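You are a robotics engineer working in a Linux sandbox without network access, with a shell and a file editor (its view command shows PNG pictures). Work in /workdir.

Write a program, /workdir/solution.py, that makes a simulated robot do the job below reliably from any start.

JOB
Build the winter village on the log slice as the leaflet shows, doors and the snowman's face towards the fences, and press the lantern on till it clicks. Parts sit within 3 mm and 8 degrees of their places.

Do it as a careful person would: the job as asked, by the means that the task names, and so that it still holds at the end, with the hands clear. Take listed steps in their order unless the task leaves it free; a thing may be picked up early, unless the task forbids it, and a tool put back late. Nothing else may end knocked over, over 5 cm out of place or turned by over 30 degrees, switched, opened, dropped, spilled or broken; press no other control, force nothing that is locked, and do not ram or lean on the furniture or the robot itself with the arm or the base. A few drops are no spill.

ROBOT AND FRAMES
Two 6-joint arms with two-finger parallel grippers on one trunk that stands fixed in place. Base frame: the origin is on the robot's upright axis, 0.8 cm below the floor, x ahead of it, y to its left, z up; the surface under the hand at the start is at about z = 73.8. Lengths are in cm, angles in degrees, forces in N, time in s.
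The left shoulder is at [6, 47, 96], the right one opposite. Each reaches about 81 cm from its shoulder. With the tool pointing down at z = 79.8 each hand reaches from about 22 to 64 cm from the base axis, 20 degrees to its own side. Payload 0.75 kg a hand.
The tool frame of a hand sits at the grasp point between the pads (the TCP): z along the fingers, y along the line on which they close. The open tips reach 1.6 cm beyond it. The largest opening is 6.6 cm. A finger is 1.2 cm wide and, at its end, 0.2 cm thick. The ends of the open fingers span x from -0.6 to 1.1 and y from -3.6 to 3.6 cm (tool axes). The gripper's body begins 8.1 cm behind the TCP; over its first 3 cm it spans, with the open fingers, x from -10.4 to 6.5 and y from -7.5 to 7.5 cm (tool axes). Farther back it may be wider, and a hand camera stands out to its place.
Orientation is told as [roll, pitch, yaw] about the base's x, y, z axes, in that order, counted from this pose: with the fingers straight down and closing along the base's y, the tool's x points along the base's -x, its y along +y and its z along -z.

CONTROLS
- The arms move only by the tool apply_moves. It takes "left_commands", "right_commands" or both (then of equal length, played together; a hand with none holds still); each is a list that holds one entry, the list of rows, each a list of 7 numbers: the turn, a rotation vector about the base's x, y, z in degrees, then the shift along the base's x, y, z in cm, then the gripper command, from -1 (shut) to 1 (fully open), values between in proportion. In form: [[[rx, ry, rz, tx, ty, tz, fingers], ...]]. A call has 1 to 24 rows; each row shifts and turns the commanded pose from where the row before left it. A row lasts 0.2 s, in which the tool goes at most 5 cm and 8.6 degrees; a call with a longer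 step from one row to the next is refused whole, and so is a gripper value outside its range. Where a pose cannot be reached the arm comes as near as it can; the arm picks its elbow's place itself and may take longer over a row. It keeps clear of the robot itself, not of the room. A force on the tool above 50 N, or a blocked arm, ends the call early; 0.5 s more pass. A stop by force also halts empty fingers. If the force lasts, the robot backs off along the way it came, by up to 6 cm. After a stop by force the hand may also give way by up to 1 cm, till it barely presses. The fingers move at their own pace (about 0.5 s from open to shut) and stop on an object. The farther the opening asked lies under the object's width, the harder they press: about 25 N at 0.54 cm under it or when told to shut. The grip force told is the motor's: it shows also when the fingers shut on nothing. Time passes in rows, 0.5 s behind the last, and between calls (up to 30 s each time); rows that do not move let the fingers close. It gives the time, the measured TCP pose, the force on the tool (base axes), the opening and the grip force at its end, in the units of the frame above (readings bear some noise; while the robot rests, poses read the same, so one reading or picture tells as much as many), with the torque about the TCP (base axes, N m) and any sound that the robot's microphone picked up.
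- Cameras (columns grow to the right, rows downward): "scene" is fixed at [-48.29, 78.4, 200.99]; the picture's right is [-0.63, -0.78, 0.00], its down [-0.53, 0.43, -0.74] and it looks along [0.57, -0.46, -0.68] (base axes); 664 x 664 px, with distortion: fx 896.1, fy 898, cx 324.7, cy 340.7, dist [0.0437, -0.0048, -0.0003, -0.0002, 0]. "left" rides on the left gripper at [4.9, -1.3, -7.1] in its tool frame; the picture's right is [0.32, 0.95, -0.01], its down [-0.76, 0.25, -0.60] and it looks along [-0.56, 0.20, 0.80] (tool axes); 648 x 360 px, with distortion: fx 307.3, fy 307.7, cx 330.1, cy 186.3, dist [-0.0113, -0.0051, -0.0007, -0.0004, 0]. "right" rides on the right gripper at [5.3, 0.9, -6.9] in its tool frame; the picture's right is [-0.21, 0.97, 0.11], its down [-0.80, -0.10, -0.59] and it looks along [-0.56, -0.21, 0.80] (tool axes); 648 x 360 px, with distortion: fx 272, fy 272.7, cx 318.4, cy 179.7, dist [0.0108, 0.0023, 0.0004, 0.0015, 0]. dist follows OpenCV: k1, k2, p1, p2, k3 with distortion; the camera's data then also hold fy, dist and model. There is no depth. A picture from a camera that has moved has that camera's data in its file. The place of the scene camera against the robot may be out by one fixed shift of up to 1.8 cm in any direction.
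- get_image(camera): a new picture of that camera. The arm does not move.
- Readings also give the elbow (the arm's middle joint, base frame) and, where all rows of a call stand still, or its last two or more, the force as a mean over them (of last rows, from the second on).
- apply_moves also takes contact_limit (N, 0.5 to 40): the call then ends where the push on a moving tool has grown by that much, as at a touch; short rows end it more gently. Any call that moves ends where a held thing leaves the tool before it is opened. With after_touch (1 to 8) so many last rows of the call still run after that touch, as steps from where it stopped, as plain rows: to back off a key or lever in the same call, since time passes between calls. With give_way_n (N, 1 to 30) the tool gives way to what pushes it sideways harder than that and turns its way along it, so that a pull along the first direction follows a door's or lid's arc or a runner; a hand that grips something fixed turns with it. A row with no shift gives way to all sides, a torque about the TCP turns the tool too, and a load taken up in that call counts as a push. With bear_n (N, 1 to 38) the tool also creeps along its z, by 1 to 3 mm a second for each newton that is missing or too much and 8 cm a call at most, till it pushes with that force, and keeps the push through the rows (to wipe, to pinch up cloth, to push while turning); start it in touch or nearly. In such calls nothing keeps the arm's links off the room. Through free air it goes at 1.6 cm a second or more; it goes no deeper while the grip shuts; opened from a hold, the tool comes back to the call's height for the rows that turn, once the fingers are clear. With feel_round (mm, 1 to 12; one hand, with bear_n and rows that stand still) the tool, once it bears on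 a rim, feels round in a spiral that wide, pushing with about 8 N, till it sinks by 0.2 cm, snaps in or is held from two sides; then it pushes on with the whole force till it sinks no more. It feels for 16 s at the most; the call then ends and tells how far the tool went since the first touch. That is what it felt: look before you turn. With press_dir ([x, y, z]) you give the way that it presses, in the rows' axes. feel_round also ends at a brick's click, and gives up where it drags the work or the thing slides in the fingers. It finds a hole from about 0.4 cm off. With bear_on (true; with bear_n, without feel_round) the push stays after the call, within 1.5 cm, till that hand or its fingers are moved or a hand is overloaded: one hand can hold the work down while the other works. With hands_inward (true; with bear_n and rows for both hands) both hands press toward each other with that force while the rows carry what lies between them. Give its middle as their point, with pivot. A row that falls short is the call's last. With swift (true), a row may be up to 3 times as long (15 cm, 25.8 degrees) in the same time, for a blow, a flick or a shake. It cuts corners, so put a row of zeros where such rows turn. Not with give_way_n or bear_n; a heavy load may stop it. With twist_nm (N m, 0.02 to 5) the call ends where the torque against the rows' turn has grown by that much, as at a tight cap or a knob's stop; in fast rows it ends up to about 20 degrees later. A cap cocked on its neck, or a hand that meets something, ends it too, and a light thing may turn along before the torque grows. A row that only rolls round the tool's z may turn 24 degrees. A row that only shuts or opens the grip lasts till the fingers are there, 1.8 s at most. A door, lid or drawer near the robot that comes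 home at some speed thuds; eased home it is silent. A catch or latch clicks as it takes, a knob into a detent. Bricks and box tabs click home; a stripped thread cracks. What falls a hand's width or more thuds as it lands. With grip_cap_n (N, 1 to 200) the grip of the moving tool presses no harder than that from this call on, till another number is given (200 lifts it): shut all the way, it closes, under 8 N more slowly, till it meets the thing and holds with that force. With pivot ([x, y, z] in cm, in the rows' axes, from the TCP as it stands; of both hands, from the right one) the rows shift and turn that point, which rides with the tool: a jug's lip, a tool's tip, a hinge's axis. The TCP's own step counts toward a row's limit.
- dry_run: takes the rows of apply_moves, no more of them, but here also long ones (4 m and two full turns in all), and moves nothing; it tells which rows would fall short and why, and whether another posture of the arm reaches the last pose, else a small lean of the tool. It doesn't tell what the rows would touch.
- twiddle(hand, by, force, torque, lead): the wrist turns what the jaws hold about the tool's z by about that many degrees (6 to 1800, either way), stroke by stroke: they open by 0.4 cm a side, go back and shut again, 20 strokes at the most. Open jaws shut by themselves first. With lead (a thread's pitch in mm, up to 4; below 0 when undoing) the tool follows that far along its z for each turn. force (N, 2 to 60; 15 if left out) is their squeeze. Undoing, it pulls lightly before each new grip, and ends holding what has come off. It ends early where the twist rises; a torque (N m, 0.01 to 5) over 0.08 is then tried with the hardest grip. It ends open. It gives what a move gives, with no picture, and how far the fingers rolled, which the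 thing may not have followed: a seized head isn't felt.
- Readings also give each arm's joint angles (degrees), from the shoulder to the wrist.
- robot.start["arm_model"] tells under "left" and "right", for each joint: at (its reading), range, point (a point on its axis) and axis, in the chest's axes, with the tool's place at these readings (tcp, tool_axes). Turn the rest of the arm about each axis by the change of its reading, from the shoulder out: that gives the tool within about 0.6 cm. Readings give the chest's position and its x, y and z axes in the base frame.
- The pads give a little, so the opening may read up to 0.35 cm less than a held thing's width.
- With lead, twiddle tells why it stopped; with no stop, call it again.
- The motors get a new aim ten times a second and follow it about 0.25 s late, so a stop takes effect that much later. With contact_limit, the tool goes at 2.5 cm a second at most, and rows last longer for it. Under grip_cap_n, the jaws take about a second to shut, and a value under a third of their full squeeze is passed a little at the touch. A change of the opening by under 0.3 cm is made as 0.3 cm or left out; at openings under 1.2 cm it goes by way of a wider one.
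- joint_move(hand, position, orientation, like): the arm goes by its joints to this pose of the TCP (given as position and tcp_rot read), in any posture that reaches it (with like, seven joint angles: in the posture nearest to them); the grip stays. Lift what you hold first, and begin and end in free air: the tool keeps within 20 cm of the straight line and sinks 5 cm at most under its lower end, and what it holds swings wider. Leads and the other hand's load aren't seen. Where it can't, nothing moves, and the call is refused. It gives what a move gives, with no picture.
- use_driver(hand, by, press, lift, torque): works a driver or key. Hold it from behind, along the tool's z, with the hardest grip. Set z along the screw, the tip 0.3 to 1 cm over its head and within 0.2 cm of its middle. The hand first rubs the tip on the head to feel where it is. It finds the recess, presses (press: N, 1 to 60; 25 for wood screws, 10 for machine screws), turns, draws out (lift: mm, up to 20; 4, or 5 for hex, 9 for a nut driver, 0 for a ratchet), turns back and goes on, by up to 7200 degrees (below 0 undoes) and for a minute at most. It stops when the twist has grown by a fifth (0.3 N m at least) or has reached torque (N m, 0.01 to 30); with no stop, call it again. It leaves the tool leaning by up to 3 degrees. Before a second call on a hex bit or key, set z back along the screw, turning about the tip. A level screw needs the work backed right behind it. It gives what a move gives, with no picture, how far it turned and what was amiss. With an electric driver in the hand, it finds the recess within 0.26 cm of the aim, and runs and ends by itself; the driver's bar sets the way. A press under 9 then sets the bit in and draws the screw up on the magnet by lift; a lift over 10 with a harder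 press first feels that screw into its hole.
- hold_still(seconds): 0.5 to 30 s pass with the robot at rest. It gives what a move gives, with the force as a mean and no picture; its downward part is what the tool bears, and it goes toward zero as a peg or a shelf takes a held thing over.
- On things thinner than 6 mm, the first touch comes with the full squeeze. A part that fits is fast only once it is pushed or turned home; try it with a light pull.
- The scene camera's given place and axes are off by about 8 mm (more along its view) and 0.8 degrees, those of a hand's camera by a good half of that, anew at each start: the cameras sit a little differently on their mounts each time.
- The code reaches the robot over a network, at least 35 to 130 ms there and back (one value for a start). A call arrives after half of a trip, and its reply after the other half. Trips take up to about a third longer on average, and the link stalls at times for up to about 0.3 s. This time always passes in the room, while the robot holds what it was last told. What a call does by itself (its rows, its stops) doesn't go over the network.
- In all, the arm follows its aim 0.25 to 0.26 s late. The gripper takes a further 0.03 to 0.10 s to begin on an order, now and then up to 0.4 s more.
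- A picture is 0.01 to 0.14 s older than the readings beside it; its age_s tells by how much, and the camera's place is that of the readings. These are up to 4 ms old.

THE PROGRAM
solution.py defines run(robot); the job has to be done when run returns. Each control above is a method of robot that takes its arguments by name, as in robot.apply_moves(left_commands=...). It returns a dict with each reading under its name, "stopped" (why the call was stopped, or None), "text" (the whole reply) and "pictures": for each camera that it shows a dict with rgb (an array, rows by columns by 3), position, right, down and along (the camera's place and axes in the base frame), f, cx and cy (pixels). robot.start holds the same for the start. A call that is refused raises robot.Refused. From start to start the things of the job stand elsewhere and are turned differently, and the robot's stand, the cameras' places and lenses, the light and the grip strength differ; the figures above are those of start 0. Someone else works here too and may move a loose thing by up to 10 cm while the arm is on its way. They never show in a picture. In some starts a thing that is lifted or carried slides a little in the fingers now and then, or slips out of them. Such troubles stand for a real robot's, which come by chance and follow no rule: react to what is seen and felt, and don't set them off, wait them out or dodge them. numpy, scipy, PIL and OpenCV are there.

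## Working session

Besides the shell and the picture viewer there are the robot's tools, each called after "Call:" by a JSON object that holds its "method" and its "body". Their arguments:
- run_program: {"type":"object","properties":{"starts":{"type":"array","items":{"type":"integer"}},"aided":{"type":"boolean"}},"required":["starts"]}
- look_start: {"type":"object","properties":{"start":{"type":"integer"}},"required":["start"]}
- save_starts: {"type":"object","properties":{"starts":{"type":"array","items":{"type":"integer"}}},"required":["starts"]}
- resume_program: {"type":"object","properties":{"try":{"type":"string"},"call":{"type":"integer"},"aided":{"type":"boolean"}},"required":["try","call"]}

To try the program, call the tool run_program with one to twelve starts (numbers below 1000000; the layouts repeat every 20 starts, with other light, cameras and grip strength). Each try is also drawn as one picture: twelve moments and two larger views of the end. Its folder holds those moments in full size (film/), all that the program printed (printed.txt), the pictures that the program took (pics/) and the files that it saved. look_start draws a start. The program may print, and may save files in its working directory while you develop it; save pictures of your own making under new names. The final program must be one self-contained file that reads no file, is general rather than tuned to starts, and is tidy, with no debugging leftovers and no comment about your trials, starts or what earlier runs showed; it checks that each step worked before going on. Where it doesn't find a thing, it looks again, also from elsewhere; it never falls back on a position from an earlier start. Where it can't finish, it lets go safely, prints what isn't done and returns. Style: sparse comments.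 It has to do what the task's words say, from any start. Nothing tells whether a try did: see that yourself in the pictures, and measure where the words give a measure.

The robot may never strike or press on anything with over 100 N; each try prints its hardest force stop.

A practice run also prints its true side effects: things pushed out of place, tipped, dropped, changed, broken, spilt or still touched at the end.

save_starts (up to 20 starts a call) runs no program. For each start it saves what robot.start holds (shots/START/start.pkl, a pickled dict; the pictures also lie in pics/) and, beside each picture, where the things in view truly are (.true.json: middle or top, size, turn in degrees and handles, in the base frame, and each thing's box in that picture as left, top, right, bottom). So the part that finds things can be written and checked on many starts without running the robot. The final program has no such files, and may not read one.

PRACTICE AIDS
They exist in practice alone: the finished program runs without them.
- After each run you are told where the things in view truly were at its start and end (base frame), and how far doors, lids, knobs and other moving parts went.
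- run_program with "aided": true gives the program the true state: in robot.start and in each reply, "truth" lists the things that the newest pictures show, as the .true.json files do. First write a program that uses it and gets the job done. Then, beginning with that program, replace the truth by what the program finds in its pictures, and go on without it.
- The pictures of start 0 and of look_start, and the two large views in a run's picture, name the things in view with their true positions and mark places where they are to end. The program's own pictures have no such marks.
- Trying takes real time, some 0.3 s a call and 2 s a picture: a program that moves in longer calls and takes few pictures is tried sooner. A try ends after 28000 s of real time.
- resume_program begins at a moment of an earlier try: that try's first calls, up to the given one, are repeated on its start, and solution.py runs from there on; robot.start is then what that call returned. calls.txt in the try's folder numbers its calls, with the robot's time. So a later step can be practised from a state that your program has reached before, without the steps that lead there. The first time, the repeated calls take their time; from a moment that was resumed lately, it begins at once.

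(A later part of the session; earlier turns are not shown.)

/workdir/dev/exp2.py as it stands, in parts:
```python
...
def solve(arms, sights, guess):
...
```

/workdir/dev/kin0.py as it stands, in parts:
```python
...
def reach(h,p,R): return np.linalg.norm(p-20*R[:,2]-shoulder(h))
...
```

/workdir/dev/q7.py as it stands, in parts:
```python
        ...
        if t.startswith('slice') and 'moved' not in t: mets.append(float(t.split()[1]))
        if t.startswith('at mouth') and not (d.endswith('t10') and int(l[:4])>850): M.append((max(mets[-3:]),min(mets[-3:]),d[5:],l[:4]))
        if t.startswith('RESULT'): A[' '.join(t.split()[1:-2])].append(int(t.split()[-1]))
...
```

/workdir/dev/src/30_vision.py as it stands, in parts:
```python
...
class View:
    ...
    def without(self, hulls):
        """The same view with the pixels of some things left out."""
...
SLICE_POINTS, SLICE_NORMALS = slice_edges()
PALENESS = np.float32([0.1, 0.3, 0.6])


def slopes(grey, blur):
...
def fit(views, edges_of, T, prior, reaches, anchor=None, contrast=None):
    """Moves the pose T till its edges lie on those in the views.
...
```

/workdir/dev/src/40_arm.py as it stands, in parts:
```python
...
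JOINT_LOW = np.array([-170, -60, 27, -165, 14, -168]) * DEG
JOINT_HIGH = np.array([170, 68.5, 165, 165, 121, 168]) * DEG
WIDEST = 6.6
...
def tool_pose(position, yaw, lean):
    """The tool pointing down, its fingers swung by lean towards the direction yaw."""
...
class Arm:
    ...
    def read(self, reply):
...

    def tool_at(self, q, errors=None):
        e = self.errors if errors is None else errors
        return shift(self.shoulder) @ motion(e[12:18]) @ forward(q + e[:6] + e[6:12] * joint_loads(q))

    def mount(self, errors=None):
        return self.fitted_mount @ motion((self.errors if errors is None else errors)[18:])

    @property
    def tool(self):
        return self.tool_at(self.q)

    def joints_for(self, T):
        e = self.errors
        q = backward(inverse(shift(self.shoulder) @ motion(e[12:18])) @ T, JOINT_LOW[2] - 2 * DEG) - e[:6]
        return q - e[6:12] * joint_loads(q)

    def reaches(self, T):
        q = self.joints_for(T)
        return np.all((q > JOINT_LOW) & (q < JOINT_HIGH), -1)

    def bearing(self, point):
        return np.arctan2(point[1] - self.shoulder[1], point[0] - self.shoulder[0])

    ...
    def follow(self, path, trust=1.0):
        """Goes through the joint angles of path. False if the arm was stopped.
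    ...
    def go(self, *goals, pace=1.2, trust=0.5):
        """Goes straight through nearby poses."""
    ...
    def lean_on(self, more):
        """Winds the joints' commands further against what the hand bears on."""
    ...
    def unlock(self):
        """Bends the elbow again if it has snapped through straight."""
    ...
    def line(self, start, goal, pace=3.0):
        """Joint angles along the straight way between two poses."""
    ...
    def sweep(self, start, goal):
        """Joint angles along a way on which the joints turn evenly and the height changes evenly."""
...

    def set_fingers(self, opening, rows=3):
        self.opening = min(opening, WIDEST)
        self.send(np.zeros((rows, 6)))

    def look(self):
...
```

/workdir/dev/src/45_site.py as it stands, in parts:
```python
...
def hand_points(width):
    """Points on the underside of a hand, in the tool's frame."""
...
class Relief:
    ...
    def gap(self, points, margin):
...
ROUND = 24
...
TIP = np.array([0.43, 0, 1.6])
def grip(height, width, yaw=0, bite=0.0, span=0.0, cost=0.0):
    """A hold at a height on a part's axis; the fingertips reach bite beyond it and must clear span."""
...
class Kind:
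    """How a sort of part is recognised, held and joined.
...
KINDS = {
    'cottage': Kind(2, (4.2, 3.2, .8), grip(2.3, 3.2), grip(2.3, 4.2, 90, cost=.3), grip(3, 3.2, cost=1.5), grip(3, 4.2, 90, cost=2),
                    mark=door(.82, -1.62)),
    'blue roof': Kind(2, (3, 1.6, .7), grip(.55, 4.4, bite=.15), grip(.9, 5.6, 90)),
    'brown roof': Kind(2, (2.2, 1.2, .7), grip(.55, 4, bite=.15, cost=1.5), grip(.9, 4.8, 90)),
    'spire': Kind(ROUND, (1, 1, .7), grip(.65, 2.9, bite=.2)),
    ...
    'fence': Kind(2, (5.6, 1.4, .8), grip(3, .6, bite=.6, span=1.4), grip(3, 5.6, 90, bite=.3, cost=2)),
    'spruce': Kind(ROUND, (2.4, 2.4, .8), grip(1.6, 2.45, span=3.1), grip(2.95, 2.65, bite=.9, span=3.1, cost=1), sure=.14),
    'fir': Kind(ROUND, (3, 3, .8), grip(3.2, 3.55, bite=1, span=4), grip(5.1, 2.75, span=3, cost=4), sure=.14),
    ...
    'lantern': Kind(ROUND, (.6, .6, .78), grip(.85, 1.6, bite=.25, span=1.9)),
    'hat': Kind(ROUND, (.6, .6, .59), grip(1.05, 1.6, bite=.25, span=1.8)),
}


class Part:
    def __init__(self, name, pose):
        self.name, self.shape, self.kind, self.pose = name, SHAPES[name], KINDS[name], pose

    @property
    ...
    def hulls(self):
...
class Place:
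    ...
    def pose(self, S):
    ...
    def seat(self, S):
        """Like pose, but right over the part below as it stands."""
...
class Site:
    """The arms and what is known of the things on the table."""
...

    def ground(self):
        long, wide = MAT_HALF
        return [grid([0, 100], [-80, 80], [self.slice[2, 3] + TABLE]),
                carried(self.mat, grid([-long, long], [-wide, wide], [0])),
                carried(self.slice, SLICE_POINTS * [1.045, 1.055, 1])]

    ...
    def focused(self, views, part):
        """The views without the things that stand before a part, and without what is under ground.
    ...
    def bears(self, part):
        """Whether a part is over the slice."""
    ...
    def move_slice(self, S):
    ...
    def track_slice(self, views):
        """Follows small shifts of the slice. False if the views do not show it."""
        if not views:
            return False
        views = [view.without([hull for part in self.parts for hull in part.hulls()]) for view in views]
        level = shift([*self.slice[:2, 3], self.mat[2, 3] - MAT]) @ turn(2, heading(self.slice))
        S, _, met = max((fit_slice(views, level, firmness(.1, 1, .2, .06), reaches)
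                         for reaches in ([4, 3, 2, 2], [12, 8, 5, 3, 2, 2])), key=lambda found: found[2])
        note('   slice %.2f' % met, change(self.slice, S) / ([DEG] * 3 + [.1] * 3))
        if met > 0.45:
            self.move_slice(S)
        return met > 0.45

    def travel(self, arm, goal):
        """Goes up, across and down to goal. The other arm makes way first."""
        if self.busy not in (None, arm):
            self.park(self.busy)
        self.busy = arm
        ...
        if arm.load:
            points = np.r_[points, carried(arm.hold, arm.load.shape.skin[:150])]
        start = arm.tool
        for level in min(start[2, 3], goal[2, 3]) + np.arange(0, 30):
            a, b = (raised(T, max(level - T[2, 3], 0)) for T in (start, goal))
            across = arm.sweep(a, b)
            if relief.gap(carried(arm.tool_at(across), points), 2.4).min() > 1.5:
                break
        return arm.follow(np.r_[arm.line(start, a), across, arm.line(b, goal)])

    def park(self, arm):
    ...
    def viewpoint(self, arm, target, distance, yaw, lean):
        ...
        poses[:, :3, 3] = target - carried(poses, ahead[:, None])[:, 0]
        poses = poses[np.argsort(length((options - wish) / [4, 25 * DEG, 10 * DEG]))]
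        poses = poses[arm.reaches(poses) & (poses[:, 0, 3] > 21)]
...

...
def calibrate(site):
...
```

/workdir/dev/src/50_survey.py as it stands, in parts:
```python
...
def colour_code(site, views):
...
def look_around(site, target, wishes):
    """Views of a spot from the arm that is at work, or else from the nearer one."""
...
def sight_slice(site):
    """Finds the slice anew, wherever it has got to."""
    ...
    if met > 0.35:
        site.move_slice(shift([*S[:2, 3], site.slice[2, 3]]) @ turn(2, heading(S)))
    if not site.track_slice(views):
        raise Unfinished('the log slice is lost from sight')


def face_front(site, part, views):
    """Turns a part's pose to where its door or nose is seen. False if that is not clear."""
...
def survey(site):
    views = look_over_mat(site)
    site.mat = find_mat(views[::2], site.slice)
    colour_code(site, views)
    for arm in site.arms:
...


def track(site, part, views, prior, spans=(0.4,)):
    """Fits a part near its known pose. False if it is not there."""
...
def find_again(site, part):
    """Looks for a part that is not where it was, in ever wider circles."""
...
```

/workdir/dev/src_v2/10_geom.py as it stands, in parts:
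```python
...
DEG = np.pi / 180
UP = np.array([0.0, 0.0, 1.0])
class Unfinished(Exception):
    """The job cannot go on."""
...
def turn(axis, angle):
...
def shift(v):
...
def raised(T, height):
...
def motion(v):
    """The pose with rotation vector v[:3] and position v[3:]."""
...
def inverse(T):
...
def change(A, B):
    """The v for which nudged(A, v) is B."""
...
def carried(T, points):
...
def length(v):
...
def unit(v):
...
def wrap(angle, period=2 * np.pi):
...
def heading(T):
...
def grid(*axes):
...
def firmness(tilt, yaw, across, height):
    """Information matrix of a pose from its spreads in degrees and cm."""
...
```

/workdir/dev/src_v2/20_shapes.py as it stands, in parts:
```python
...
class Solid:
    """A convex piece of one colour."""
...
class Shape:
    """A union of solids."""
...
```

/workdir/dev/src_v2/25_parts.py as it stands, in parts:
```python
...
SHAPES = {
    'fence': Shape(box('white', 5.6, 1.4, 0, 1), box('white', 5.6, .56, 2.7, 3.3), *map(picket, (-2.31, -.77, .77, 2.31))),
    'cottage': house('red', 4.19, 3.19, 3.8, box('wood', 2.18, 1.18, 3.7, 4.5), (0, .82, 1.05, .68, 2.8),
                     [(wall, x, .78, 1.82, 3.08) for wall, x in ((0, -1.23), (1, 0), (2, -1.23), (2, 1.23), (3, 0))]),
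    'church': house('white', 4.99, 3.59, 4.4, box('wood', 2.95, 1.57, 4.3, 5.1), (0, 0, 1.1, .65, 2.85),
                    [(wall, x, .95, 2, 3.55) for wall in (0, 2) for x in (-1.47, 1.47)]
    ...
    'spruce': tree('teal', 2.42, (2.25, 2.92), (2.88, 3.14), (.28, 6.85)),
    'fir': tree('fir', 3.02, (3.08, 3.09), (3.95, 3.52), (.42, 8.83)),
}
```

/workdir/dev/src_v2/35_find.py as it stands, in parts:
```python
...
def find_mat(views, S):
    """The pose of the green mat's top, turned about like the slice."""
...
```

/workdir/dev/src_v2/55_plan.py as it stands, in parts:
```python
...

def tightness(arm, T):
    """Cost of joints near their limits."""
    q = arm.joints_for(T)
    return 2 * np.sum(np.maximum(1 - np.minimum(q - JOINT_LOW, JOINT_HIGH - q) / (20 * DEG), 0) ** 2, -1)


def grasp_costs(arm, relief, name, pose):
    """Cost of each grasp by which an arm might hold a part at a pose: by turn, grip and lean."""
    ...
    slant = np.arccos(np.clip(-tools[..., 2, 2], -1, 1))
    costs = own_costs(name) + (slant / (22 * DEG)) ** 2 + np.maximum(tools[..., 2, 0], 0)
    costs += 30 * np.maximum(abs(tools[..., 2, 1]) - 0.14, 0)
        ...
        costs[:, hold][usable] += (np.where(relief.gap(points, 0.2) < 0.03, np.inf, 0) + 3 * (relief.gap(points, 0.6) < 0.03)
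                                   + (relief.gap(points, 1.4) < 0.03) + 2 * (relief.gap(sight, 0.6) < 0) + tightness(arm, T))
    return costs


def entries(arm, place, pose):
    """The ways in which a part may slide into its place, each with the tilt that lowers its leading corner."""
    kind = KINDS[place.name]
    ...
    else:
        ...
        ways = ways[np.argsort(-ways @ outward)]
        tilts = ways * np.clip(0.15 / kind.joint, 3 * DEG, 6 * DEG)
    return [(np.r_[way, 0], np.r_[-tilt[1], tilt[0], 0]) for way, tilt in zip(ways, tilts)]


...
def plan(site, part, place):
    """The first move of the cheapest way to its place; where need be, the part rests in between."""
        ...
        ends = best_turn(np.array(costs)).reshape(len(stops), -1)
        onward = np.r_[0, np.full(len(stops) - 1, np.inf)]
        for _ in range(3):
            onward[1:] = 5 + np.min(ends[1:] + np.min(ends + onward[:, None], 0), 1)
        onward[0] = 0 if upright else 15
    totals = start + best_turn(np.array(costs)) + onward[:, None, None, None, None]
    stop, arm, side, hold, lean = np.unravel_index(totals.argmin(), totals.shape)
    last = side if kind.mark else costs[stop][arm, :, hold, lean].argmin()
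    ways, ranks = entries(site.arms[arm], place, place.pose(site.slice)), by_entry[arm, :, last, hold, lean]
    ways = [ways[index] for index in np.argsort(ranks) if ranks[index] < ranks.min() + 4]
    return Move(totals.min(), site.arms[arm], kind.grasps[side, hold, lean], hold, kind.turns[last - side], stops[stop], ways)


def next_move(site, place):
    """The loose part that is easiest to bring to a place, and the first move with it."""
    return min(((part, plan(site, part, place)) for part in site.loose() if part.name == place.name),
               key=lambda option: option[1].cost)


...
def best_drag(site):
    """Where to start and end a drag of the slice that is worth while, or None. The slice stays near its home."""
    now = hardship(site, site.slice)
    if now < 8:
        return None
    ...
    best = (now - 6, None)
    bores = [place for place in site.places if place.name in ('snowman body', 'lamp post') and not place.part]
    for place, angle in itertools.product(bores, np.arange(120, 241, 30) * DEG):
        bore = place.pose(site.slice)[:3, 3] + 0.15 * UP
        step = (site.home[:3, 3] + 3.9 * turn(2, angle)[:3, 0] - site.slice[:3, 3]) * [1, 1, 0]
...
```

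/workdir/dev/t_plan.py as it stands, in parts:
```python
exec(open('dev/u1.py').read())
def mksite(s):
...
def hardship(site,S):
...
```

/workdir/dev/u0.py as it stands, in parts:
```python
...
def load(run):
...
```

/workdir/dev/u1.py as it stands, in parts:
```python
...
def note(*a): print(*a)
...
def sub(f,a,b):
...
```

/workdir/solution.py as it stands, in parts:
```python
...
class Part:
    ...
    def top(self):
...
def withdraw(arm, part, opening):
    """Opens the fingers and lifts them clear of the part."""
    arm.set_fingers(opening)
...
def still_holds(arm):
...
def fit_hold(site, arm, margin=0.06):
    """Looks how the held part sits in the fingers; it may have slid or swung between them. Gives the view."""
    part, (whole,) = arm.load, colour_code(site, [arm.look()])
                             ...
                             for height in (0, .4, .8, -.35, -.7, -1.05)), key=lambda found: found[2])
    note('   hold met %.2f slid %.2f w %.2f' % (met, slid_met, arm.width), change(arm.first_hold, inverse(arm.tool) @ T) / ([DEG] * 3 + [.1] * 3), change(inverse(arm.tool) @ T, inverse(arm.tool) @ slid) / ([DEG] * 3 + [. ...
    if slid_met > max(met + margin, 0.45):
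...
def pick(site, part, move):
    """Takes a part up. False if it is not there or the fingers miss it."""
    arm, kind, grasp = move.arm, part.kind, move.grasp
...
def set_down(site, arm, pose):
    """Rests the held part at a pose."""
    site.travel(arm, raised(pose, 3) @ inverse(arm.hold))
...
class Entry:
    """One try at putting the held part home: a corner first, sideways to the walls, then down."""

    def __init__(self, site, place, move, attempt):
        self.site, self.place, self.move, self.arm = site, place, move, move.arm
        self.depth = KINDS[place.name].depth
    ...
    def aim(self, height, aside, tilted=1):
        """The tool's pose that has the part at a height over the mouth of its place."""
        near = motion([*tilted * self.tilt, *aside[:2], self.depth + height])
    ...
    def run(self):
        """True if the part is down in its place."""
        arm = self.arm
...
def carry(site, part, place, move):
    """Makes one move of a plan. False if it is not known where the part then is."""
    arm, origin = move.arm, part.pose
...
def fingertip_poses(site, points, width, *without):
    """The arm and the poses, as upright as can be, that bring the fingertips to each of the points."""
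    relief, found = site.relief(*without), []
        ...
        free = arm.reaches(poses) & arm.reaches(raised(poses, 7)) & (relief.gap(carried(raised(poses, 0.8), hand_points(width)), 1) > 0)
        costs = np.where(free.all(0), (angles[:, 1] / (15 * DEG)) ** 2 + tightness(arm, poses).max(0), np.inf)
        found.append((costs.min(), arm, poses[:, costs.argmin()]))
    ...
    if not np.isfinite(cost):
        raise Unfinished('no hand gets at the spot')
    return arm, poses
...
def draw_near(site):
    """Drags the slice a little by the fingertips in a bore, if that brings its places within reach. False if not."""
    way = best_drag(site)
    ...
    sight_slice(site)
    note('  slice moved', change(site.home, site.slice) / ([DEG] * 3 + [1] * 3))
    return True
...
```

```bash
cd /workdir && cat > dev/src/60_handle.py <<'E'


# ---------------------------------------------------------------- handling

def withdraw(arm, part, opening):
    """Opens the fingers and lifts them clear of the part."""
    arm.set_fingers(opening)
    arm.load = None
    arm.go(raised(arm.tool, 1), raised(arm.tool, max(part.top + 3 - arm.tool[2, 3], 2)), pace=1.5, trust=1)


def fit_hold(site, arm, margin=0.05):
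    """Looks how the held part sits in the fingers; it may have slid or swung between them. Gives the view."""
    part, (whole,) = arm.load, colour_code(site, [arm.look()])
    part.pose = arm.tool @ arm.hold
    views, axes = site.focused([whole], part), np.kron(np.eye(2), arm.tool[:3, :3])
    firm, loose = (axes / np.square(np.multiply(spread, [DEG] * 3 + [1] * 3)) @ axes.T
                   for spread in ([.8, 1, 1, .04, .04, .03], [1.5, 8, 1.5, .25, .05, .25]))
    T, _, met = fit(views, part.shape.edges, part.pose, firm, [4, 3, 2], arm.tool @ arm.first_hold)
    slides = [fit(views, part.shape.edges, raised(T, height), loose, [8, 6, 4, 3, 2]) for height in (0, .4, .8, -.35, -.7, -1.05)]
    scores = [share - 0.08 * length((slid - T)[:3, 3]) for slid, _, share in slides]
    note('   hold met %.2f slid %.2f w %.2f' % (met, max(scores), arm.width), change(arm.first_hold, inverse(arm.tool) @ T) / ([DEG] * 3 + [.1] * 3), change(inverse(arm.tool) @ T, inverse(arm.tool) @ slides[np.argmax(scores)][0]) / ([DEG] * 3 + [.1] * 3))
    if max(scores) > max(met + margin, 0.45):
        note('  SLID')
        T = slides[np.argmax(scores)][0]
        arm.first_hold = inverse(arm.tool) @ T
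    part.pose, arm.hold = T, inverse(arm.tool) @ T
    return whole.without(part.hulls())


def pick(site, part, move):
    """Takes a part up. False if it is not there or the fingers miss it."""
    arm, kind, grasp = move.arm, part.kind, move.grasp
    opening = arm.opening = min(kind.spans[move.grip] + 1.6, WIDEST)
    tool = part.pose @ grasp
    above = max(part.top + 3 - tool[2, 3], 5)
    # a leaning hand sees the part only from farther back
    outlook = shift(above * (UP + max(-tool[2, 0], 0) * tool[:3, 0] * [1, 1, 0])) @ tool
    site.travel(arm, raised(outlook, max(1 - site.relief().gap(carried(outlook, hand_points(opening)), 1), 0)))
    for heights, spans in (((above, 2), (0.4, 1.5)), ((1.05, 0.05), (0.4,)), ((), ())):
        if not track(site, part, colour_code(site, [arm.look()]), firmness(.3, 3, .15, .04), spans) and heights:
            withdraw(arm, part, opening)
            return False
        if heights:
            arm.go(*(raised(part.pose @ grasp, height) for height in heights))
    miss = change(arm.tool, part.pose @ grasp)[3:]
    if length(miss) > 0.2:
        arm.go(part.pose @ grasp)
    hold = inverse(arm.tool) @ part.pose
    arm.set_fingers(0, 4)
    note('  gripped', arm.width, 'miss', miss * 10, change(arm.tool, part.pose @ grasp)[3:] * 10)
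    if abs(arm.width + 0.1 - kind.widths[move.grip]) > 0.4:
        withdraw(arm, part, opening)
        return False
    # the pads centre the part and square it up
    off = change(np.eye(4), shift(-TIP) @ hold @ grasp @ shift(TIP)) * [0, 1, kind.round, 1, 0, 1]
    arm.load, arm.hold = part, shift(TIP) @ motion(off) @ shift(-TIP) @ inverse(grasp)
    arm.first_hold = arm.hold
    if arm.go(raised(arm.tool, 1.2), pace=0.6, trust=1):
        arm.go(raised(arm.tool, 2.5))
    if arm.still_holds():
        fit_hold(site, arm, 0.02)
    return arm.still_holds()


def touch_down(arm):
    """Lowers the hand till what it holds is borne."""
    for _ in range(4):
        height = arm.tool[2, 3]
        arm.go(raised(arm.tool, -0.3), pace=0.3, trust=0)
        note('  touched', (height - arm.tool[2, 3]) * 10, arm.force)
        if height - arm.tool[2, 3] < 0.15:
            return


def set_down(site, arm, pose):
    """Rests the held part at a pose."""
    site.travel(arm, raised(pose, 3) @ inverse(arm.hold))
    for height in (0.7, 0.1):
        if not arm.still_holds():
            return
        fit_hold(site, arm)
        arm.go(raised(pose, height) @ inverse(arm.hold), pace=0.4)
    touch_down(arm)


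class Entry:
    """One try at putting the held part home: a corner first, sideways to the walls, then down.

    Each further try comes from another side and sweeps a longer way.
    """

    def __init__(self, site, place, move, attempt):
        self.site, self.place, self.move, self.arm, self.attempt = site, place, move, move.arm, attempt
        self.depth, self.sees_slice = KINDS[place.name].depth, False
        self.way, self.tilt = move.entries[attempt % len(move.entries)]
        if self.tilt.any():
            self.start = -(0.19 + 0.04 * min(attempt, 5)) * self.way
        else:
            self.start = 0.06 * min(attempt // 2, 3) * turn(2, 2.4 * attempt)[:3, 0]

    def aim(self, height, aside, tilted=1):
        """The tool's pose that has the part at a height over the mouth of its place."""
        near = motion([*tilted * self.tilt, *aside[:2], self.depth + height])
        return self.place.seat(self.site.slice) @ near @ self.move.turned @ inverse(self.arm.hold)

    @property
    def offset(self):
        return (inverse(self.place.seat(self.site.slice)) @ self.arm.tool @ self.arm.hold)[:3, 3] - self.depth * UP

    def approach(self):
        site, arm, base = self.site, self.arm, self.place.base
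        if self.attempt:
            arm.go(raised(arm.tool, 1), self.aim(2.8, self.start - 0.5 * self.way), pace=0.8, trust=1)
        else:
            site.travel(arm, self.aim(4, self.start - 0.6 * self.way))
        views = []
        for height, back in ((1.4, 0.25), (0.45, 0.04), (None, 0)):
            if not arm.still_holds():
                return False
            views.append(fit_hold(site, arm))
            self.sees_slice |= site.track_slice(views[-2:]) > 0.3
            if base:
                track(site, base.part, views, firmness(.3, .5, .05, .03), ())
            if height:
                arm.go(self.aim(height, self.start - back * self.way), pace=0.6)
        miss = self.offset - self.start
        if length(miss[:2]) > 0.13 or miss[2] > 0.65:
            arm.go(self.aim(0.3, self.start), pace=0.3)
        note('  at mouth', miss * 10, (self.offset - self.start) * 10, 'way', self.way[:2], change(self.aim(0, self.start), arm.tool)[:3] / DEG)
        return self.sees_slice

    def slide_in(self):
        arm, start = self.arm, self.start
        if not self.tilt.any():
            for height in (-0.15, -0.5):
                arm.go(self.aim(height, start), pace=0.15, trust=0)
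                note('  pecked', self.offset * 10, arm.force)
            return
        end = 0.08 * self.way - start / 2
        arm.go(self.aim(-0.15, start), self.aim(-0.2, end), self.aim(-0.45, end), pace=0.12, trust=0)
        note('  slid in', self.offset * 10, arm.force)
        if self.offset[2] > -0.3 and np.min(self.offset[:2] * np.sign(self.way[:2])) < 0.12:
            arm.go(raised(arm.tool, 0.02), self.aim(self.offset[2] - 0.05, end + 0.18 * self.way),
                   self.aim(-0.5, end + 0.09 * self.way), pace=0.12, trust=0)
            note('  pushed', self.offset * 10, arm.force)
        if self.offset[2] > -0.3 and length(self.offset[:2]) < 0.2:
            self.wiggle(-0.5, 1)

    def wiggle(self, height, tilted):
        arm, middle = self.arm, self.aim(height, self.offset / 2, tilted)
        circle = [motion([0, 0, 0.025 * np.sin(1.5 * a), *0.15 * turn(2, a)[:2, 0], 0]) for a in np.arange(1, 9) * np.pi / 4]
        arm.go(*middle @ arm.hold @ circle @ inverse(arm.hold), middle, pace=0.5, trust=0)
        note('  wiggled', self.offset * 10, arm.force)

    def run(self):
        """True if the part is down in its place."""
        arm = self.arm
        if not self.approach():
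            return False
        self.slide_in()
        if self.offset[2] > -0.22 or not arm.still_holds():
            return False
        arm.go(self.aim(-self.depth - 0.2, self.offset / 2, 0), pace=0.35, trust=0)
        note('  down', (self.offset + self.depth * UP) * 10, arm.force)
        if self.offset[2] < -0.15 - self.depth:
            touch_down(arm)
        elif 0.12 - self.depth < self.offset[2] < -0.22:
            self.wiggle(-self.depth - 0.35, 0)
        if not arm.still_holds():
            return False
        fit_hold(self.site, arm)
        return self.offset[2] < 0.25 - self.depth or self.place.name == 'lantern' and self.site.clicked


def insert(site, place, move):
    """Tries to put the held part home. False if that fails and the hand still holds it."""
    for attempt in range(8):
        entry = Entry(site, place, move, attempt)
        if entry.run() or not move.arm.still_holds():
            note(' RESULT', place.name, 'attempt', attempt)
            return True
        if not entry.sees_slice:
            break
    note(' RESULT', place.name, 'attempt', 9)
    return False


def carry(site, part, place, move):
    """Makes one move of a plan. False if it is not known where the part then is."""
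    arm, origin = move.arm, part.pose
    if pick(site, part, move):
        if move.rest is not None:
            set_down(site, arm, move.rest @ move.turned)
        elif not insert(site, place, move):
            set_down(site, arm, origin)
    if not arm.load:
        return False
    held = arm.still_holds()
    if not held:
        note(' DROPPED')
    withdraw(arm, part, part.kind.spans[move.grip] + 1.2)
    return held


def fingertip_poses(site, points, width, *without):
    """The arm and the poses, as upright as can be, that bring the fingertips to each of the points."""
    relief, found = site.relief(*without), []
    for arm in site.arms:
        angles = grid(np.arange(0, 360, 10) * DEG, np.arange(-50, 51, 5) * DEG)
        poses = tool_pose(np.array(points)[:, None], *angles.T) @ shift(-TIP)
        free = arm.reaches(poses) & arm.reaches(raised(poses, 7)) & (relief.gap(carried(raised(poses, 0.8), hand_points(width)), 1) > 0)
        costs = np.where(free.all(0), (angles[:, 1] / (15 * DEG)) ** 2 + tightness(arm, poses).max(0), np.inf)
        found.append((costs.min(), arm, poses[:, costs.argmin()]))
    cost, arm, poses = min(found, key=lambda option: option[0])
    if not np.isfinite(cost):
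        raise Unfinished('no hand gets at the spot')
    return arm, poses


def press_home(site, lantern):
    """Presses on the lantern's cap with the fingertips, harder step by step, till it clicks."""
    arm, (touch,) = fingertip_poses(site, carried(lantern.pose, 2.05 * UP[None]), 3, lantern)
    touch = inverse(shift(lantern.middle)) @ touch
    arm.opening = 3
    site.travel(arm, shift(lantern.middle + 3.5 * UP) @ touch)
    for height in (1.8, 0.8):
        if not track(site, lantern, colour_code(site, [arm.look()]), firmness(.3, 1, .1, .04)):
            return
        arm.go(shift(lantern.middle + height * UP) @ touch, pace=0.6)
    arm.set_fingers(0.8)
    arm.go(shift(lantern.middle - 0.15 * UP) @ touch, pace=0.2, trust=0)
    goal = shift(lantern.middle) @ touch @ shift(TIP)
    for _ in range(15):
        tip = arm.tool @ shift(TIP)
        rates = change(tip, arm.tool_at(arm.q + 1e-4 * np.eye(6)) @ shift(TIP)).T * 1e4
        miss = change(tip, goal)
        note('  press', -miss[3:] * 10, arm.force, arm.width)
        if arm.clicked or arm.reply['stopped'] or length(miss[3:]) > 0.8:
            break
        arm.lean_on(0.6 * np.linalg.solve(rates, miss * [1, 1, 1, 1, 1, 0]) - 0.35 * rates[5] / (rates[5] @ rates[5]))
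    arm.lean_on(-arm.strain)
    note('  press eased', change(goal, arm.tool @ shift(TIP))[3:] * 10, arm.force, arm.width)
    withdraw(arm, lantern, 3.6)


def draw_near(site):
    """Drags the slice a little by the fingertips in a bore, if that brings its places within reach. False if not."""
    way = best_drag(site)
    if way is None:
        return False
    arm, (start, end) = fingertip_poses(site, way, 0)
    arm.opening = 0
    site.travel(arm, raised(start, 4))
    for height in (1.5, 0):
        arm.go(raised(start, height), pace=0.6, trust=0.5 * (height > 0))
    arm.go(end, pace=0.4, trust=0)
    note('  dragged', way, change(end, arm.tool)[3:] * 10)
    arm.go(shift(0.4 * unit(way[0] - way[1])) @ arm.tool, raised(arm.tool, 4), trust=1)
    sight_slice(site)
    note('  slice moved', change(site.home, site.slice) / ([DEG] * 3 + [1] * 3))
    return True
E
cat > dev/src/70_job.py <<'E'


# ---------------------------------------------------------------- the job

def sits(site, place, part):
    """Whether the part's known pose is that of its place."""
    miss = inverse(place.pose(site.slice)) @ part.pose
    offset = carried(miss, part.shape.middle[None])[0] - part.shape.middle
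    turned = abs(wrap(heading(miss), 2 * np.pi / (1 if part.kind.mark else len(part.kind.turns))))
    note('  sits', part.name, offset * 10, 'tilt', np.arccos(min(miss[2, 2], 1)) / DEG, 'turned', turned / DEG)
    return (length(offset[:2]) < 0.3 and -0.4 < offset[2] < 0.22 and miss[2, 2] > np.cos(6 * DEG)
            and (turned < 5 * DEG or part.kind.round and not part.kind.mark))


def check(site, part):
    """Looks where a part is that should be standing at its known pose."""
    views = look_around(site, part.middle, [(17, -35, 15), (17, 45, 15)])
    if site.bears(part) and site.track_slice(views) < SLICE_SEEN:
        sight_slice(site)
    if not track(site, part, views, firmness(2, 5, .15, .15), (0.4, 1)):
        find_again(site, part)
    elif part.kind.round:
        face_front(site, part, views)


def make_sure(site, place):
    """Looks at the part in a place, and builds again what no longer sits."""
    check(site, place.part)
    if not sits(site, place, place.part):
        place.part = None
        if place.base:
            make_sure(site, place.base)
        assemble(site, place)


def assemble(site, place):
    for _ in range(7):
        part, move = next_move(site, place)
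        note('PLAN', part.name, move.arm.name, 'cost', move.cost, 'grip', move.grip, 'lean', np.arcsin(-move.grasp[2, 0]) / DEG, 'rest' if move.rest is not None else '')
        if not np.isfinite(move.cost):
            if draw_near(site):
                continue
            raise Unfinished(f'no hand can bring the {part.name} to its place')
        known = carry(site, part, place, move)
        latched = place.name == 'lantern' and site.clicked
        if not latched:
            (check if known else find_again)(site, part)
        if latched or sits(site, place, part):
            place.part = part
            return
        if site.bears(part) or known and move.rest is None:
            sight_slice(site)
            if place.base:
                make_sure(site, place.base)
    raise Unfinished(f'the {place.name} does not go into its place')


def fix_lantern(site, place):
    """Presses the lantern till it clicks. From then on it is one piece with its post."""
    for _ in range(3):
        if not site.clicked:
            press_home(site, place.part)
        if site.clicked:
            break
        make_sure(site, place)
    else:
        raise Unfinished('the lantern does not click')
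    site.parts.remove(place.part)
    site.places.remove(place)
    place.base.name = place.base.part.name = 'lamp'
    make_sure(site, place.base)


def build(site):
    calibrate(site)
    survey(site)
    draw_near(site)
    for place in list(site.places):
        assemble(site, place)
        if place.name == 'lantern':
            fix_lantern(site, place)
    note('PLAN inspection left cost 0 grip 0 lean 0')
    for place in site.places:
        if all(other.base is not place for other in site.places):
            make_sure(site, place)


def stand_clear(site):
    """Rests what a hand still holds on whatever is under it, and takes the hand away."""
    arm = site.busy
    if arm and arm.load:
        part = arm.load
        if arm.still_holds():
            arm.go(raised(arm.tool, 0.3 - max(site.relief(part).gap(carried(part.pose, part.shape.skin), 0), 0)), trust=0)
            touch_down(arm)
        withdraw(arm, part, arm.width + 1.5)
    if arm:
        site.park(arm)


def run(robot):
    site = Site(robot)
    for stage in (build, stand_clear):
        try:
            stage(site)
        except (Unfinished, robot.Refused) as reason:
            note('UNFINISHED', reason)
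            missing = ', '.join(place.name for place in site.places if not place.part)
            print(f'Not finished: {reason}. Not in place: {missing or "nothing"}. Lantern clicked: {site.clicked}.')
E
cat > dev/e2.py <<'E'
exec(open('dev/u1.py').read())
sub('40','''    def set_fingers(self''','''    def still_holds(self):
        if self.reply['stopped']:
            self.set_fingers(0)
        self.load.pose = self.tool @ self.hold
        return self.width > 0.2

    def set_fingers(self''')
sub('25',"""(.42, 8.83)),
}
""","""(.42, 8.83)),
}
SHAPES['lamp'] = Shape(*SHAPES['lamp post'].solids[:2],
                       *(Solid(solid.paint, solid.corners + 5.75 * UP) for solid in SHAPES['lantern'].solids))
""")
sub('45',"grip(1.6, 2.45, span=3.1), grip(2.95, 2.65, bite=.9, span=3.1, cost=1), sure=.14)","grip(3, 2.6, bite=1.2, span=3.1), grip(1.6, 2.4, span=3.1, cost=4), sure=.14)")
sub('45',"""    'hat': Kind(ROUND, (.6, .6, .59), grip(1.05, 1.6, bite=.25, span=1.8)),
}
""","""    'hat': Kind(ROUND, (.6, .6, .59), grip(1.05, 1.6, bite=.25, span=1.8)),
}
KINDS['lamp'] = KINDS['lamp post']
""")
sub('45','''        self.name, self.shape, self.kind, self.pose = name, SHAPES[name], KINDS[name], pose
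''','''        self.name, self.pose = name, pose

    @property
    def shape(self):
        return SHAPES[self.name]

    @property
    def kind(self):
        return KINDS[self.name]
''')
sub('45','''    def ground(self):''','''    @property
    def clicked(self):
        return any(arm.clicked for arm in self.arms)

    def ground(self):''')
sub('45','''        """Follows small shifts of the slice. False if the views do not show it."""
        if not views:
            return False''','''        """Follows small shifts of the slice. Gives the share of its edges that are met."""
        if not views:
            return 0''')
sub('45','''        if met > 0.45:
            self.move_slice(S)
        return met > 0.45''','''        if met >= SLICE_SEEN:
            self.move_slice(S)
        return met''')
sub('30',"PALENESS = np.float32([0.1, 0.3, 0.6])\n","PALENESS = np.float32([0.1, 0.3, 0.6])\nSLICE_SEEN = 0.45\n")
sub('45','''        start = arm.tool
        for level in min(start[2, 3], goal[2, 3]) + np.arange(0, 30):
            a, b = (raised(T, max(level - T[2, 3], 0)) for T in (start, goal))
            across = arm.sweep(a, b)
            if relief.gap(carried(arm.tool_at(across), points), 2.4).min() > 1.5:
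                break
        return arm.follow(np.r_[arm.line(start, a), across, arm.line(b, goal)])
''','''        for _ in range(3):
            arm.unlock()
            start = arm.tool
            for level in min(start[2, 3], goal[2, 3]) + np.arange(0, 30):
                a, b = (raised(T, max(level - T[2, 3], 0)) for T in (start, goal))
                across = arm.sweep(a, b)
                if relief.gap(carried(arm.tool_at(across), points), 2.4).min() > 1.5:
                    break
            if arm.follow(np.r_[arm.line(start, a), across, arm.line(b, goal)]) or arm.load and not arm.still_holds():
                return
            arm.go(raised(arm.tool, 4))
        raise Unfinished(f'the {arm.name} arm is held up')
''')
sub('45','''        poses = poses[np.argsort(length((options - wish) / [4, 25 * DEG, 10 * DEG]))]''','''        poses = poses[np.argsort(length((options - wish) / [4, 25 * DEG, 10 * DEG]) + arm.tightness(poses))]''')
sub('40','''    def bearing(self''','''    def tightness(self, T):
        """Cost of joints near their limits."""
        q = self.joints_for(T)
        return 2 * np.sum(np.maximum(1 - np.minimum(q - JOINT_LOW, JOINT_HIGH - q) / (20 * DEG), 0) ** 2, -1)

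    def bearing(self''')
sub('55','''def tightness(arm, T):
    """Cost of joints near their limits."""
    q = arm.joints_for(T)
    return 2 * np.sum(np.maximum(1 - np.minimum(q - JOINT_LOW, JOINT_HIGH - q) / (20 * DEG), 0) ** 2, -1)


''','')
sub('55',"+ tightness(arm, T))","+ arm.tightness(T))")
sub('60',"tightness(arm, poses)","arm.tightness(poses)")
sub('55',"+ np.maximum(tools[..., 2, 0], 0)","+ 3 * np.maximum(tools[..., 2, 0], 0)")
sub('55','''each with the tilt that lowers its leading corner."""''','''each with the tilt that makes a corner catch."""''')
sub('55',"tilts = ways * np.clip(0.15 / kind.joint, 3 * DEG, 6 * DEG)","tilts = ways * np.clip(0.15 / kind.joint, 3 * DEG, 6 * DEG) * (-1 if place.base else 1)")
sub('55','''        onward = np.r_[0, np.full(len(stops) - 1, np.inf)]
        for _ in range(3):
            onward[1:] = 5 + np.min(ends[1:] + np.min(ends + onward[:, None], 0), 1)
        onward[0] = 0 if upright else 15
''','''        lying = 15 * np.array([pose[2, 2] < 0.9 for pose in [part.pose, *stops[1:]]])
        onward = np.r_[lying[0], np.full(len(stops) - 1, np.inf)]
        for _ in range(3):
            by_rest = np.min((ends + onward[:, None])[1:], 0, initial=np.inf)
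            onward[1:] = 5 + np.min(ends[1:] + np.minimum(by_rest, ends[0] + lying[1:, None]), 1)
''')
sub('55','''    """The loose part that is easiest to bring to a place, and the first move with it."""
    return min(((part, plan(site, part, place)) for part in site.loose() if part.name == place.name),
               key=lambda option: option[1].cost)''','''    """The loose part that is easiest to bring to a place, or is in the way there, and the first move with it."""
    return min(((part, plan(site, part, place)) for part in site.loose() if part.name == place.name),
               key=lambda option: option[1].cost - 100 * site.bears(option[0]))''')
sub('55','''    now = hardship(site, site.slice)
    if now < 8:''','''    bores = [place for place in site.places if place.name in ('snowman body', 'lamp post') and not place.part]
    now = hardship(site, site.slice) if bores and not site.clicked else 0
    if now < 8:''')
sub('55','''    bores = [place for place in site.places if place.name in ('snowman body', 'lamp post') and not place.part]
    for place, angle''','''    for place, angle''')
sub('50','''    site.mat = find_mat(views[::2], site.slice)
''','''    site.home, site.mat = site.slice, find_mat(views[::2], site.slice)
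''')
E
python3 dev/e2.py; cat dev/t_plan.py
```

```text
exec(open('dev/u1.py').read())
def mksite(s):
    r=R(); r.start=pickle.load(open(f'shots/{s}/start.pkl','rb')); site=Site(r); tr=truth_of(s); lg=tr[0]; S=shift([*lg['centre'][:2],lg['foot_top_z'][1]])@turn(2,lg['yaw']*DEG)
    site.mat=S@inverse(site.slice)@site.mat; site.slice=S
    site.parts=[Part(NAMES[t['name']],shift([*t['centre'][:2],t['foot_top_z'][0]])@turn(2,t['yaw']*DEG)) for t in tr if t['name'] in NAMES]
    def free(n,x,y):
        g=carried(site.mat,grid(np.arange(x-6,x+7),np.arange(y-3,y+4),[0])); rl=Relief(site.ground()+[h for p in site.parts for h in p.hulls()])
        for m in (4,3,2,1):
            ok=rl.height(g,m)<site.mat[2,3]+.1
            if ok.any(): site.parts.append(Part(n,shift(g[ok][len(g[ok])//2])@turn(2,s))); return
    if not any(p.name=='lantern' for p in site.parts): free('lantern',13,-12)
    if sum(p.name=='fence' for p in site.parts)<2: free('fence',25,-11)
    site.post_hole=next(p.hulls()[0] for p in site.parts if p.name=='lamp post')
    return site
_h=hardship
def hardship(site,S):
    h=_h(site,S); print('(%.0f %.1f %.1f)=%.0f'%(*(change(site.slice,S)[2:5]/[DEG,1,1]),h),end=' '); HS.append((h,S)); return h
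HS=[]
if __name__=='__main__':
  for n in KINDS: print(n,[int(np.degrees(np.arccos(a[0][2,2]))) for a in rests(n)],end='; ')
  print()
  for s in map(int,sys.argv[1:]):
    site=mksite(s); out=[]; t0=time.time(); site.home=site.slice; HS.clear(); w=best_drag(site)
    if w is not None: a,P=fingertip_poses(site,w,0); print(a.name,P[0,:3,2]); site.slice=min(HS,key=lambda o:o[0])[1]
    for place in site.places:
        loose=[p for p in site.parts if p.name==place.name and all(p is not o.part for o in site.places)]
        if not loose: out.append('??'); continue
        part,m=min(((p,plan(site,p,place)) for p in loose),key=lambda o:o[1].cost)
        if m.cost>5: out.append('%s:%s%d/%d%s=%.0f'%(place.name[-6:].replace(' ',''),m.arm.name[0].upper(),m.grip,round(np.arcsin(-m.grasp[2,0])/DEG),'*' if m.rest is not None else '',m.cost))
        part.pose=place.pose(site.slice); place.part=part
    print(s,'%.0fs'%(time.time()-t0),*out)
```

```bash
cd /workdir && python3 - <<'E'
exec(open('dev/u1.py').read())
sub('50',"    if not site.track_slice(views):","    if site.track_slice(views) < SLICE_SEEN:")
sub('55',"ranks.min() + 4]","ranks.min() + 8]")
E
(python3 dev/t_plan.py $(seq 0 9) > tmp/p0.txt &  python3 dev/t_plan.py $(seq 10 19) > tmp/p1.txt; wait); cat tmp/p0.txt tmp/p1.txt | sed 's/hardship.*//' | cut -c1-260
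```

```text
cottage [0, 89, 89, 145, 145]; blue roof [0, 135, 88]; brown roof [0, 132, 88]; spire [0, 107]; tower [0, 89]; church [0, 89, 89, 145, 145]; snowman body [0, 77]; snowman head [0, 82, 82, 82, 82, 82, 82, 121, 121, 55]; fence [0, 96, 89, 130]; spruce [0, 85]; f
(0 0.0 0.0)=0 0 7s ottage:R1/20*=8
(0 0.0 0.0)=1 1 6s eroof:L0/-20=9 spire:R0/15*=9 fir:R0/-25=10 spruce:L0/30=5
(0 0.0 0.0)=1 2 5s spire:R0/0*=9 nbody:R0/40=8 nhead:R0/25=6 fir:R0/-30=10
(0 0.0 0.0)=6 3 7s ottage:R1/20*=8 spire:R0/50=15 nbody:R0/-20=6
(0 0.0 0.0)=31 (-9 -1.9 3.4)=14 (-10 -3.4 1.9)=6 (4 -1.9 3.4)=5 (9 -3.4 1.9)=0 (12 -3.9 0.0)=0   
left [ 0.06 -0.16 -0.98]
4 19s eroof:L0/30=6 antern:R0/35=6 fir:R0/-25=8
(0 0.0 0.0)=12 (2 -2.0 -3.4)=6 (12 -3.9 0.0)=0 (11 -3.4 -2.0)=0 (7 -2.0 -3.4)=0   
left [-0.  0. -1.]
5 20s tower:R0/0*=7 eroof:L0/30=7 nbody:R0/25=5 fir:R0/-25=8
(0 0.0 0.0)=0 6 5s tower:R1/35=7 eroof:L0/30=7 spruce:L0/40=9
(0 0.0 0.0)=12 (-9 -1.9 3.4)=11 (-10 -3.4 1.9)=6 (5 -1.9 3.4)=18 (10 -3.4 1.9)=11 (12 -3.9 0.0)=8   
left [-0.  0. -1.]
7 30s fence:R0/0*=7 ottage:R0/35*=14 nbody:R0/0*=8 nhead:L0/35=8 hat:R0/35=6 fir:R0/-30=10
(0 0.0 0.0)=1 8 9s fence:R1/15=7 church:L0/15*=7 tower:L0/10*=7 eroof:L0/10*=7 spire:L0/35=8 fir:L0/0*=10
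(0 0.0 0.0)=28 (-6 -1.9 3.4)=23 (-9 -3.4 1.9)=20 (-10 -3.9 0.0)=14 (-2 -1.9 3.4)=21 (4 -3.4 1.9)=22 (9 -3.9 0.0)=27 (12 -3.4 -2.0)=28   
left [ 0.  0. -1.]
9 39s ottage:R2/45=13 nroof:R0/30=9 nbody:R0/0*=8 nhead:L0/25=6 fir:R1/40=18
cottage [0, 89, 89, 145, 145]; blue roof [0, 135, 88]; brown roof [0, 132, 88]; spire [0, 107]; tower [0, 89]; church [0, 89, 89, 145, 145]; snowman body [0, 77]; snowman head [0, 82, 82, 82, 82, 82, 82, 121, 121, 55]; fence [0, 96, 89, 130]; spruce [0, 85]; f
(0 0.0 0.0)=6 10 9s ottage:R1/20*=10 tower:R0/0*=6 fir:R1/30=14
(0 0.0 0.0)=0 11 5s
(0 0.0 0.0)=0 12 8s church:L0/5*=7 tower:R0/15*=7 fir:R0/20=5
(0 0.0 0.0)=3 13 6s fence:L0/25=8 ottage:R1/15*=9 tower:R1/30=6 eroof:L0/-25=8 fir:R0/-25=7 spruce:L0/0*=12
(0 0.0 0.0)=62 (-8 -1.9 3.4)=48 (-10 -3.4 1.9)=40 (2 -1.9 3.4)=27 (7 -3.4 1.9)=16 (11 -3.9 0.0)=13 (12 -3.4 -2.0)=18 (9 -2.0 -3.4)=67   
left [ 0.17 -0.03 -0.98]
14 40s church:L0/5*=10 tower:R0/25*=14 nroof:R0/10*=11 eroof:L0/-25=6 antern:R0/35=7 fir:R1/35=14 spruce:L0/35=7
(0 0.0 0.0)=20 (-9 -3.9 0.0)=1 (-6 -3.4 -2.0)=3 (-2 -2.0 -3.4)=20 (10 -3.9 0.0)=11 (12 -3.4 -2.0)=33 (10 -2.0 -3.4)=33   
right [ 0.09  0.02 -1.  ]
15 30s church:L0/20*=10 tower:R1/25=5 eroof:L0/10*=9 spire:L0/25=6 spruce:L0/35=6
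(0 0.0 0.0)=6 16 9s fence:R0/25=5 ottage:R1/20*=12 nroof:R0/20=6 nbody:R0/0*=9 nhead:R0/35=9 hat:R0/35=6 fir:R0/-35=13
(0 0.0 0.0)=2 17 9s ottage:R0/-20*=11 tower:R0/0*=6 nroof:R0/30=7 nbody:R0/0*=6 nhead:L0/-20=7 hat:L0/35=7 fir:R0/10*=9
(0 0.0 0.0)=7 18 8s ottage:R1/15*=10 fir:R1/35=15
(0 0.0 0.0)=34 (-10 -3.4 2.0)=5 (-8 -3.9 0.0)=2 (-4 -3.4 -2.0)=3 (9 -3.4 2.0)=0 (12 -3.9 0.0)=0 (11 -3.4 -2.0)=2   
left [ 0.09 -0.02 -1.  ]
19 29s ottage:R1/15*=8 antern:L0/30=5 fir:R0/20=6
```

```bash
cd /workdir && cat dev/src/*.py dev/rec.py > solution.py && cat > dev/lint.py <<'E'
import ast,builtins,sys,symtable
src=open(sys.argv[1] if len(sys.argv)>1 else 'solution.py').read(); top=symtable.symtable(src,'s','exec')
G={s.get_name() for s in top.get_symbols() if s.is_assigned() or s.is_imported() or s.is_namespace()}; used=set()
def walk(t):
    for s in t.get_symbols():
        if s.is_global() and s.is_referenced():
            used.add(s.get_name())
            if s.get_name() not in G and not hasattr(builtins,s.get_name()): print('undefined',t.get_name(),s.get_name())
        if t.get_type()=='function' and s.is_local() and not s.is_referenced() and s.get_name() not in('_','self','.0') and not any(s.get_name() in [x.get_name() for x in c.get_symbols()] for c in t.get_children()): print('unused local',t.get_name(),s.get_name())
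    for c in t.get_children(): walk(c)
walk(top); print('unused globals',G-used)
tree=ast.parse(src); attrs={n.attr for n in ast.walk(tree) if isinstance(n,ast.Attribute) and isinstance(n.ctx,ast.Load)}
print('unused methods',[f.name for c in tree.body if isinstance(c,ast.ClassDef) for f in c.body if isinstance(f,ast.FunctionDef) and f.name not in attrs and not f.name.startswith('__')])
print('unused attrs',{n.attr for n in ast.walk(tree) if isinstance(n,ast.Attribute) and isinstance(n.ctx,ast.Store)}-attrs)
E
python3 dev/lint.py; grep -n "hiding" solution.py
```

```text
unused local lathe angles
unused local genexpr name
unused local gable long
unused local fingers width
unused local finger_edges along
unused local edges_of view
unused local send fingers
unused local go pace
unused local sweep marks
undefined top self
unused local relief without
unused local track prior
unused local entry_costs depth
unused local free_spots relief
unused local plan attitudes
unused local costs_at pose
unused local fit_hold loose
unused globals {'_os'}
unused methods []
unused attrs {'low', 'last', 'truth'}
```

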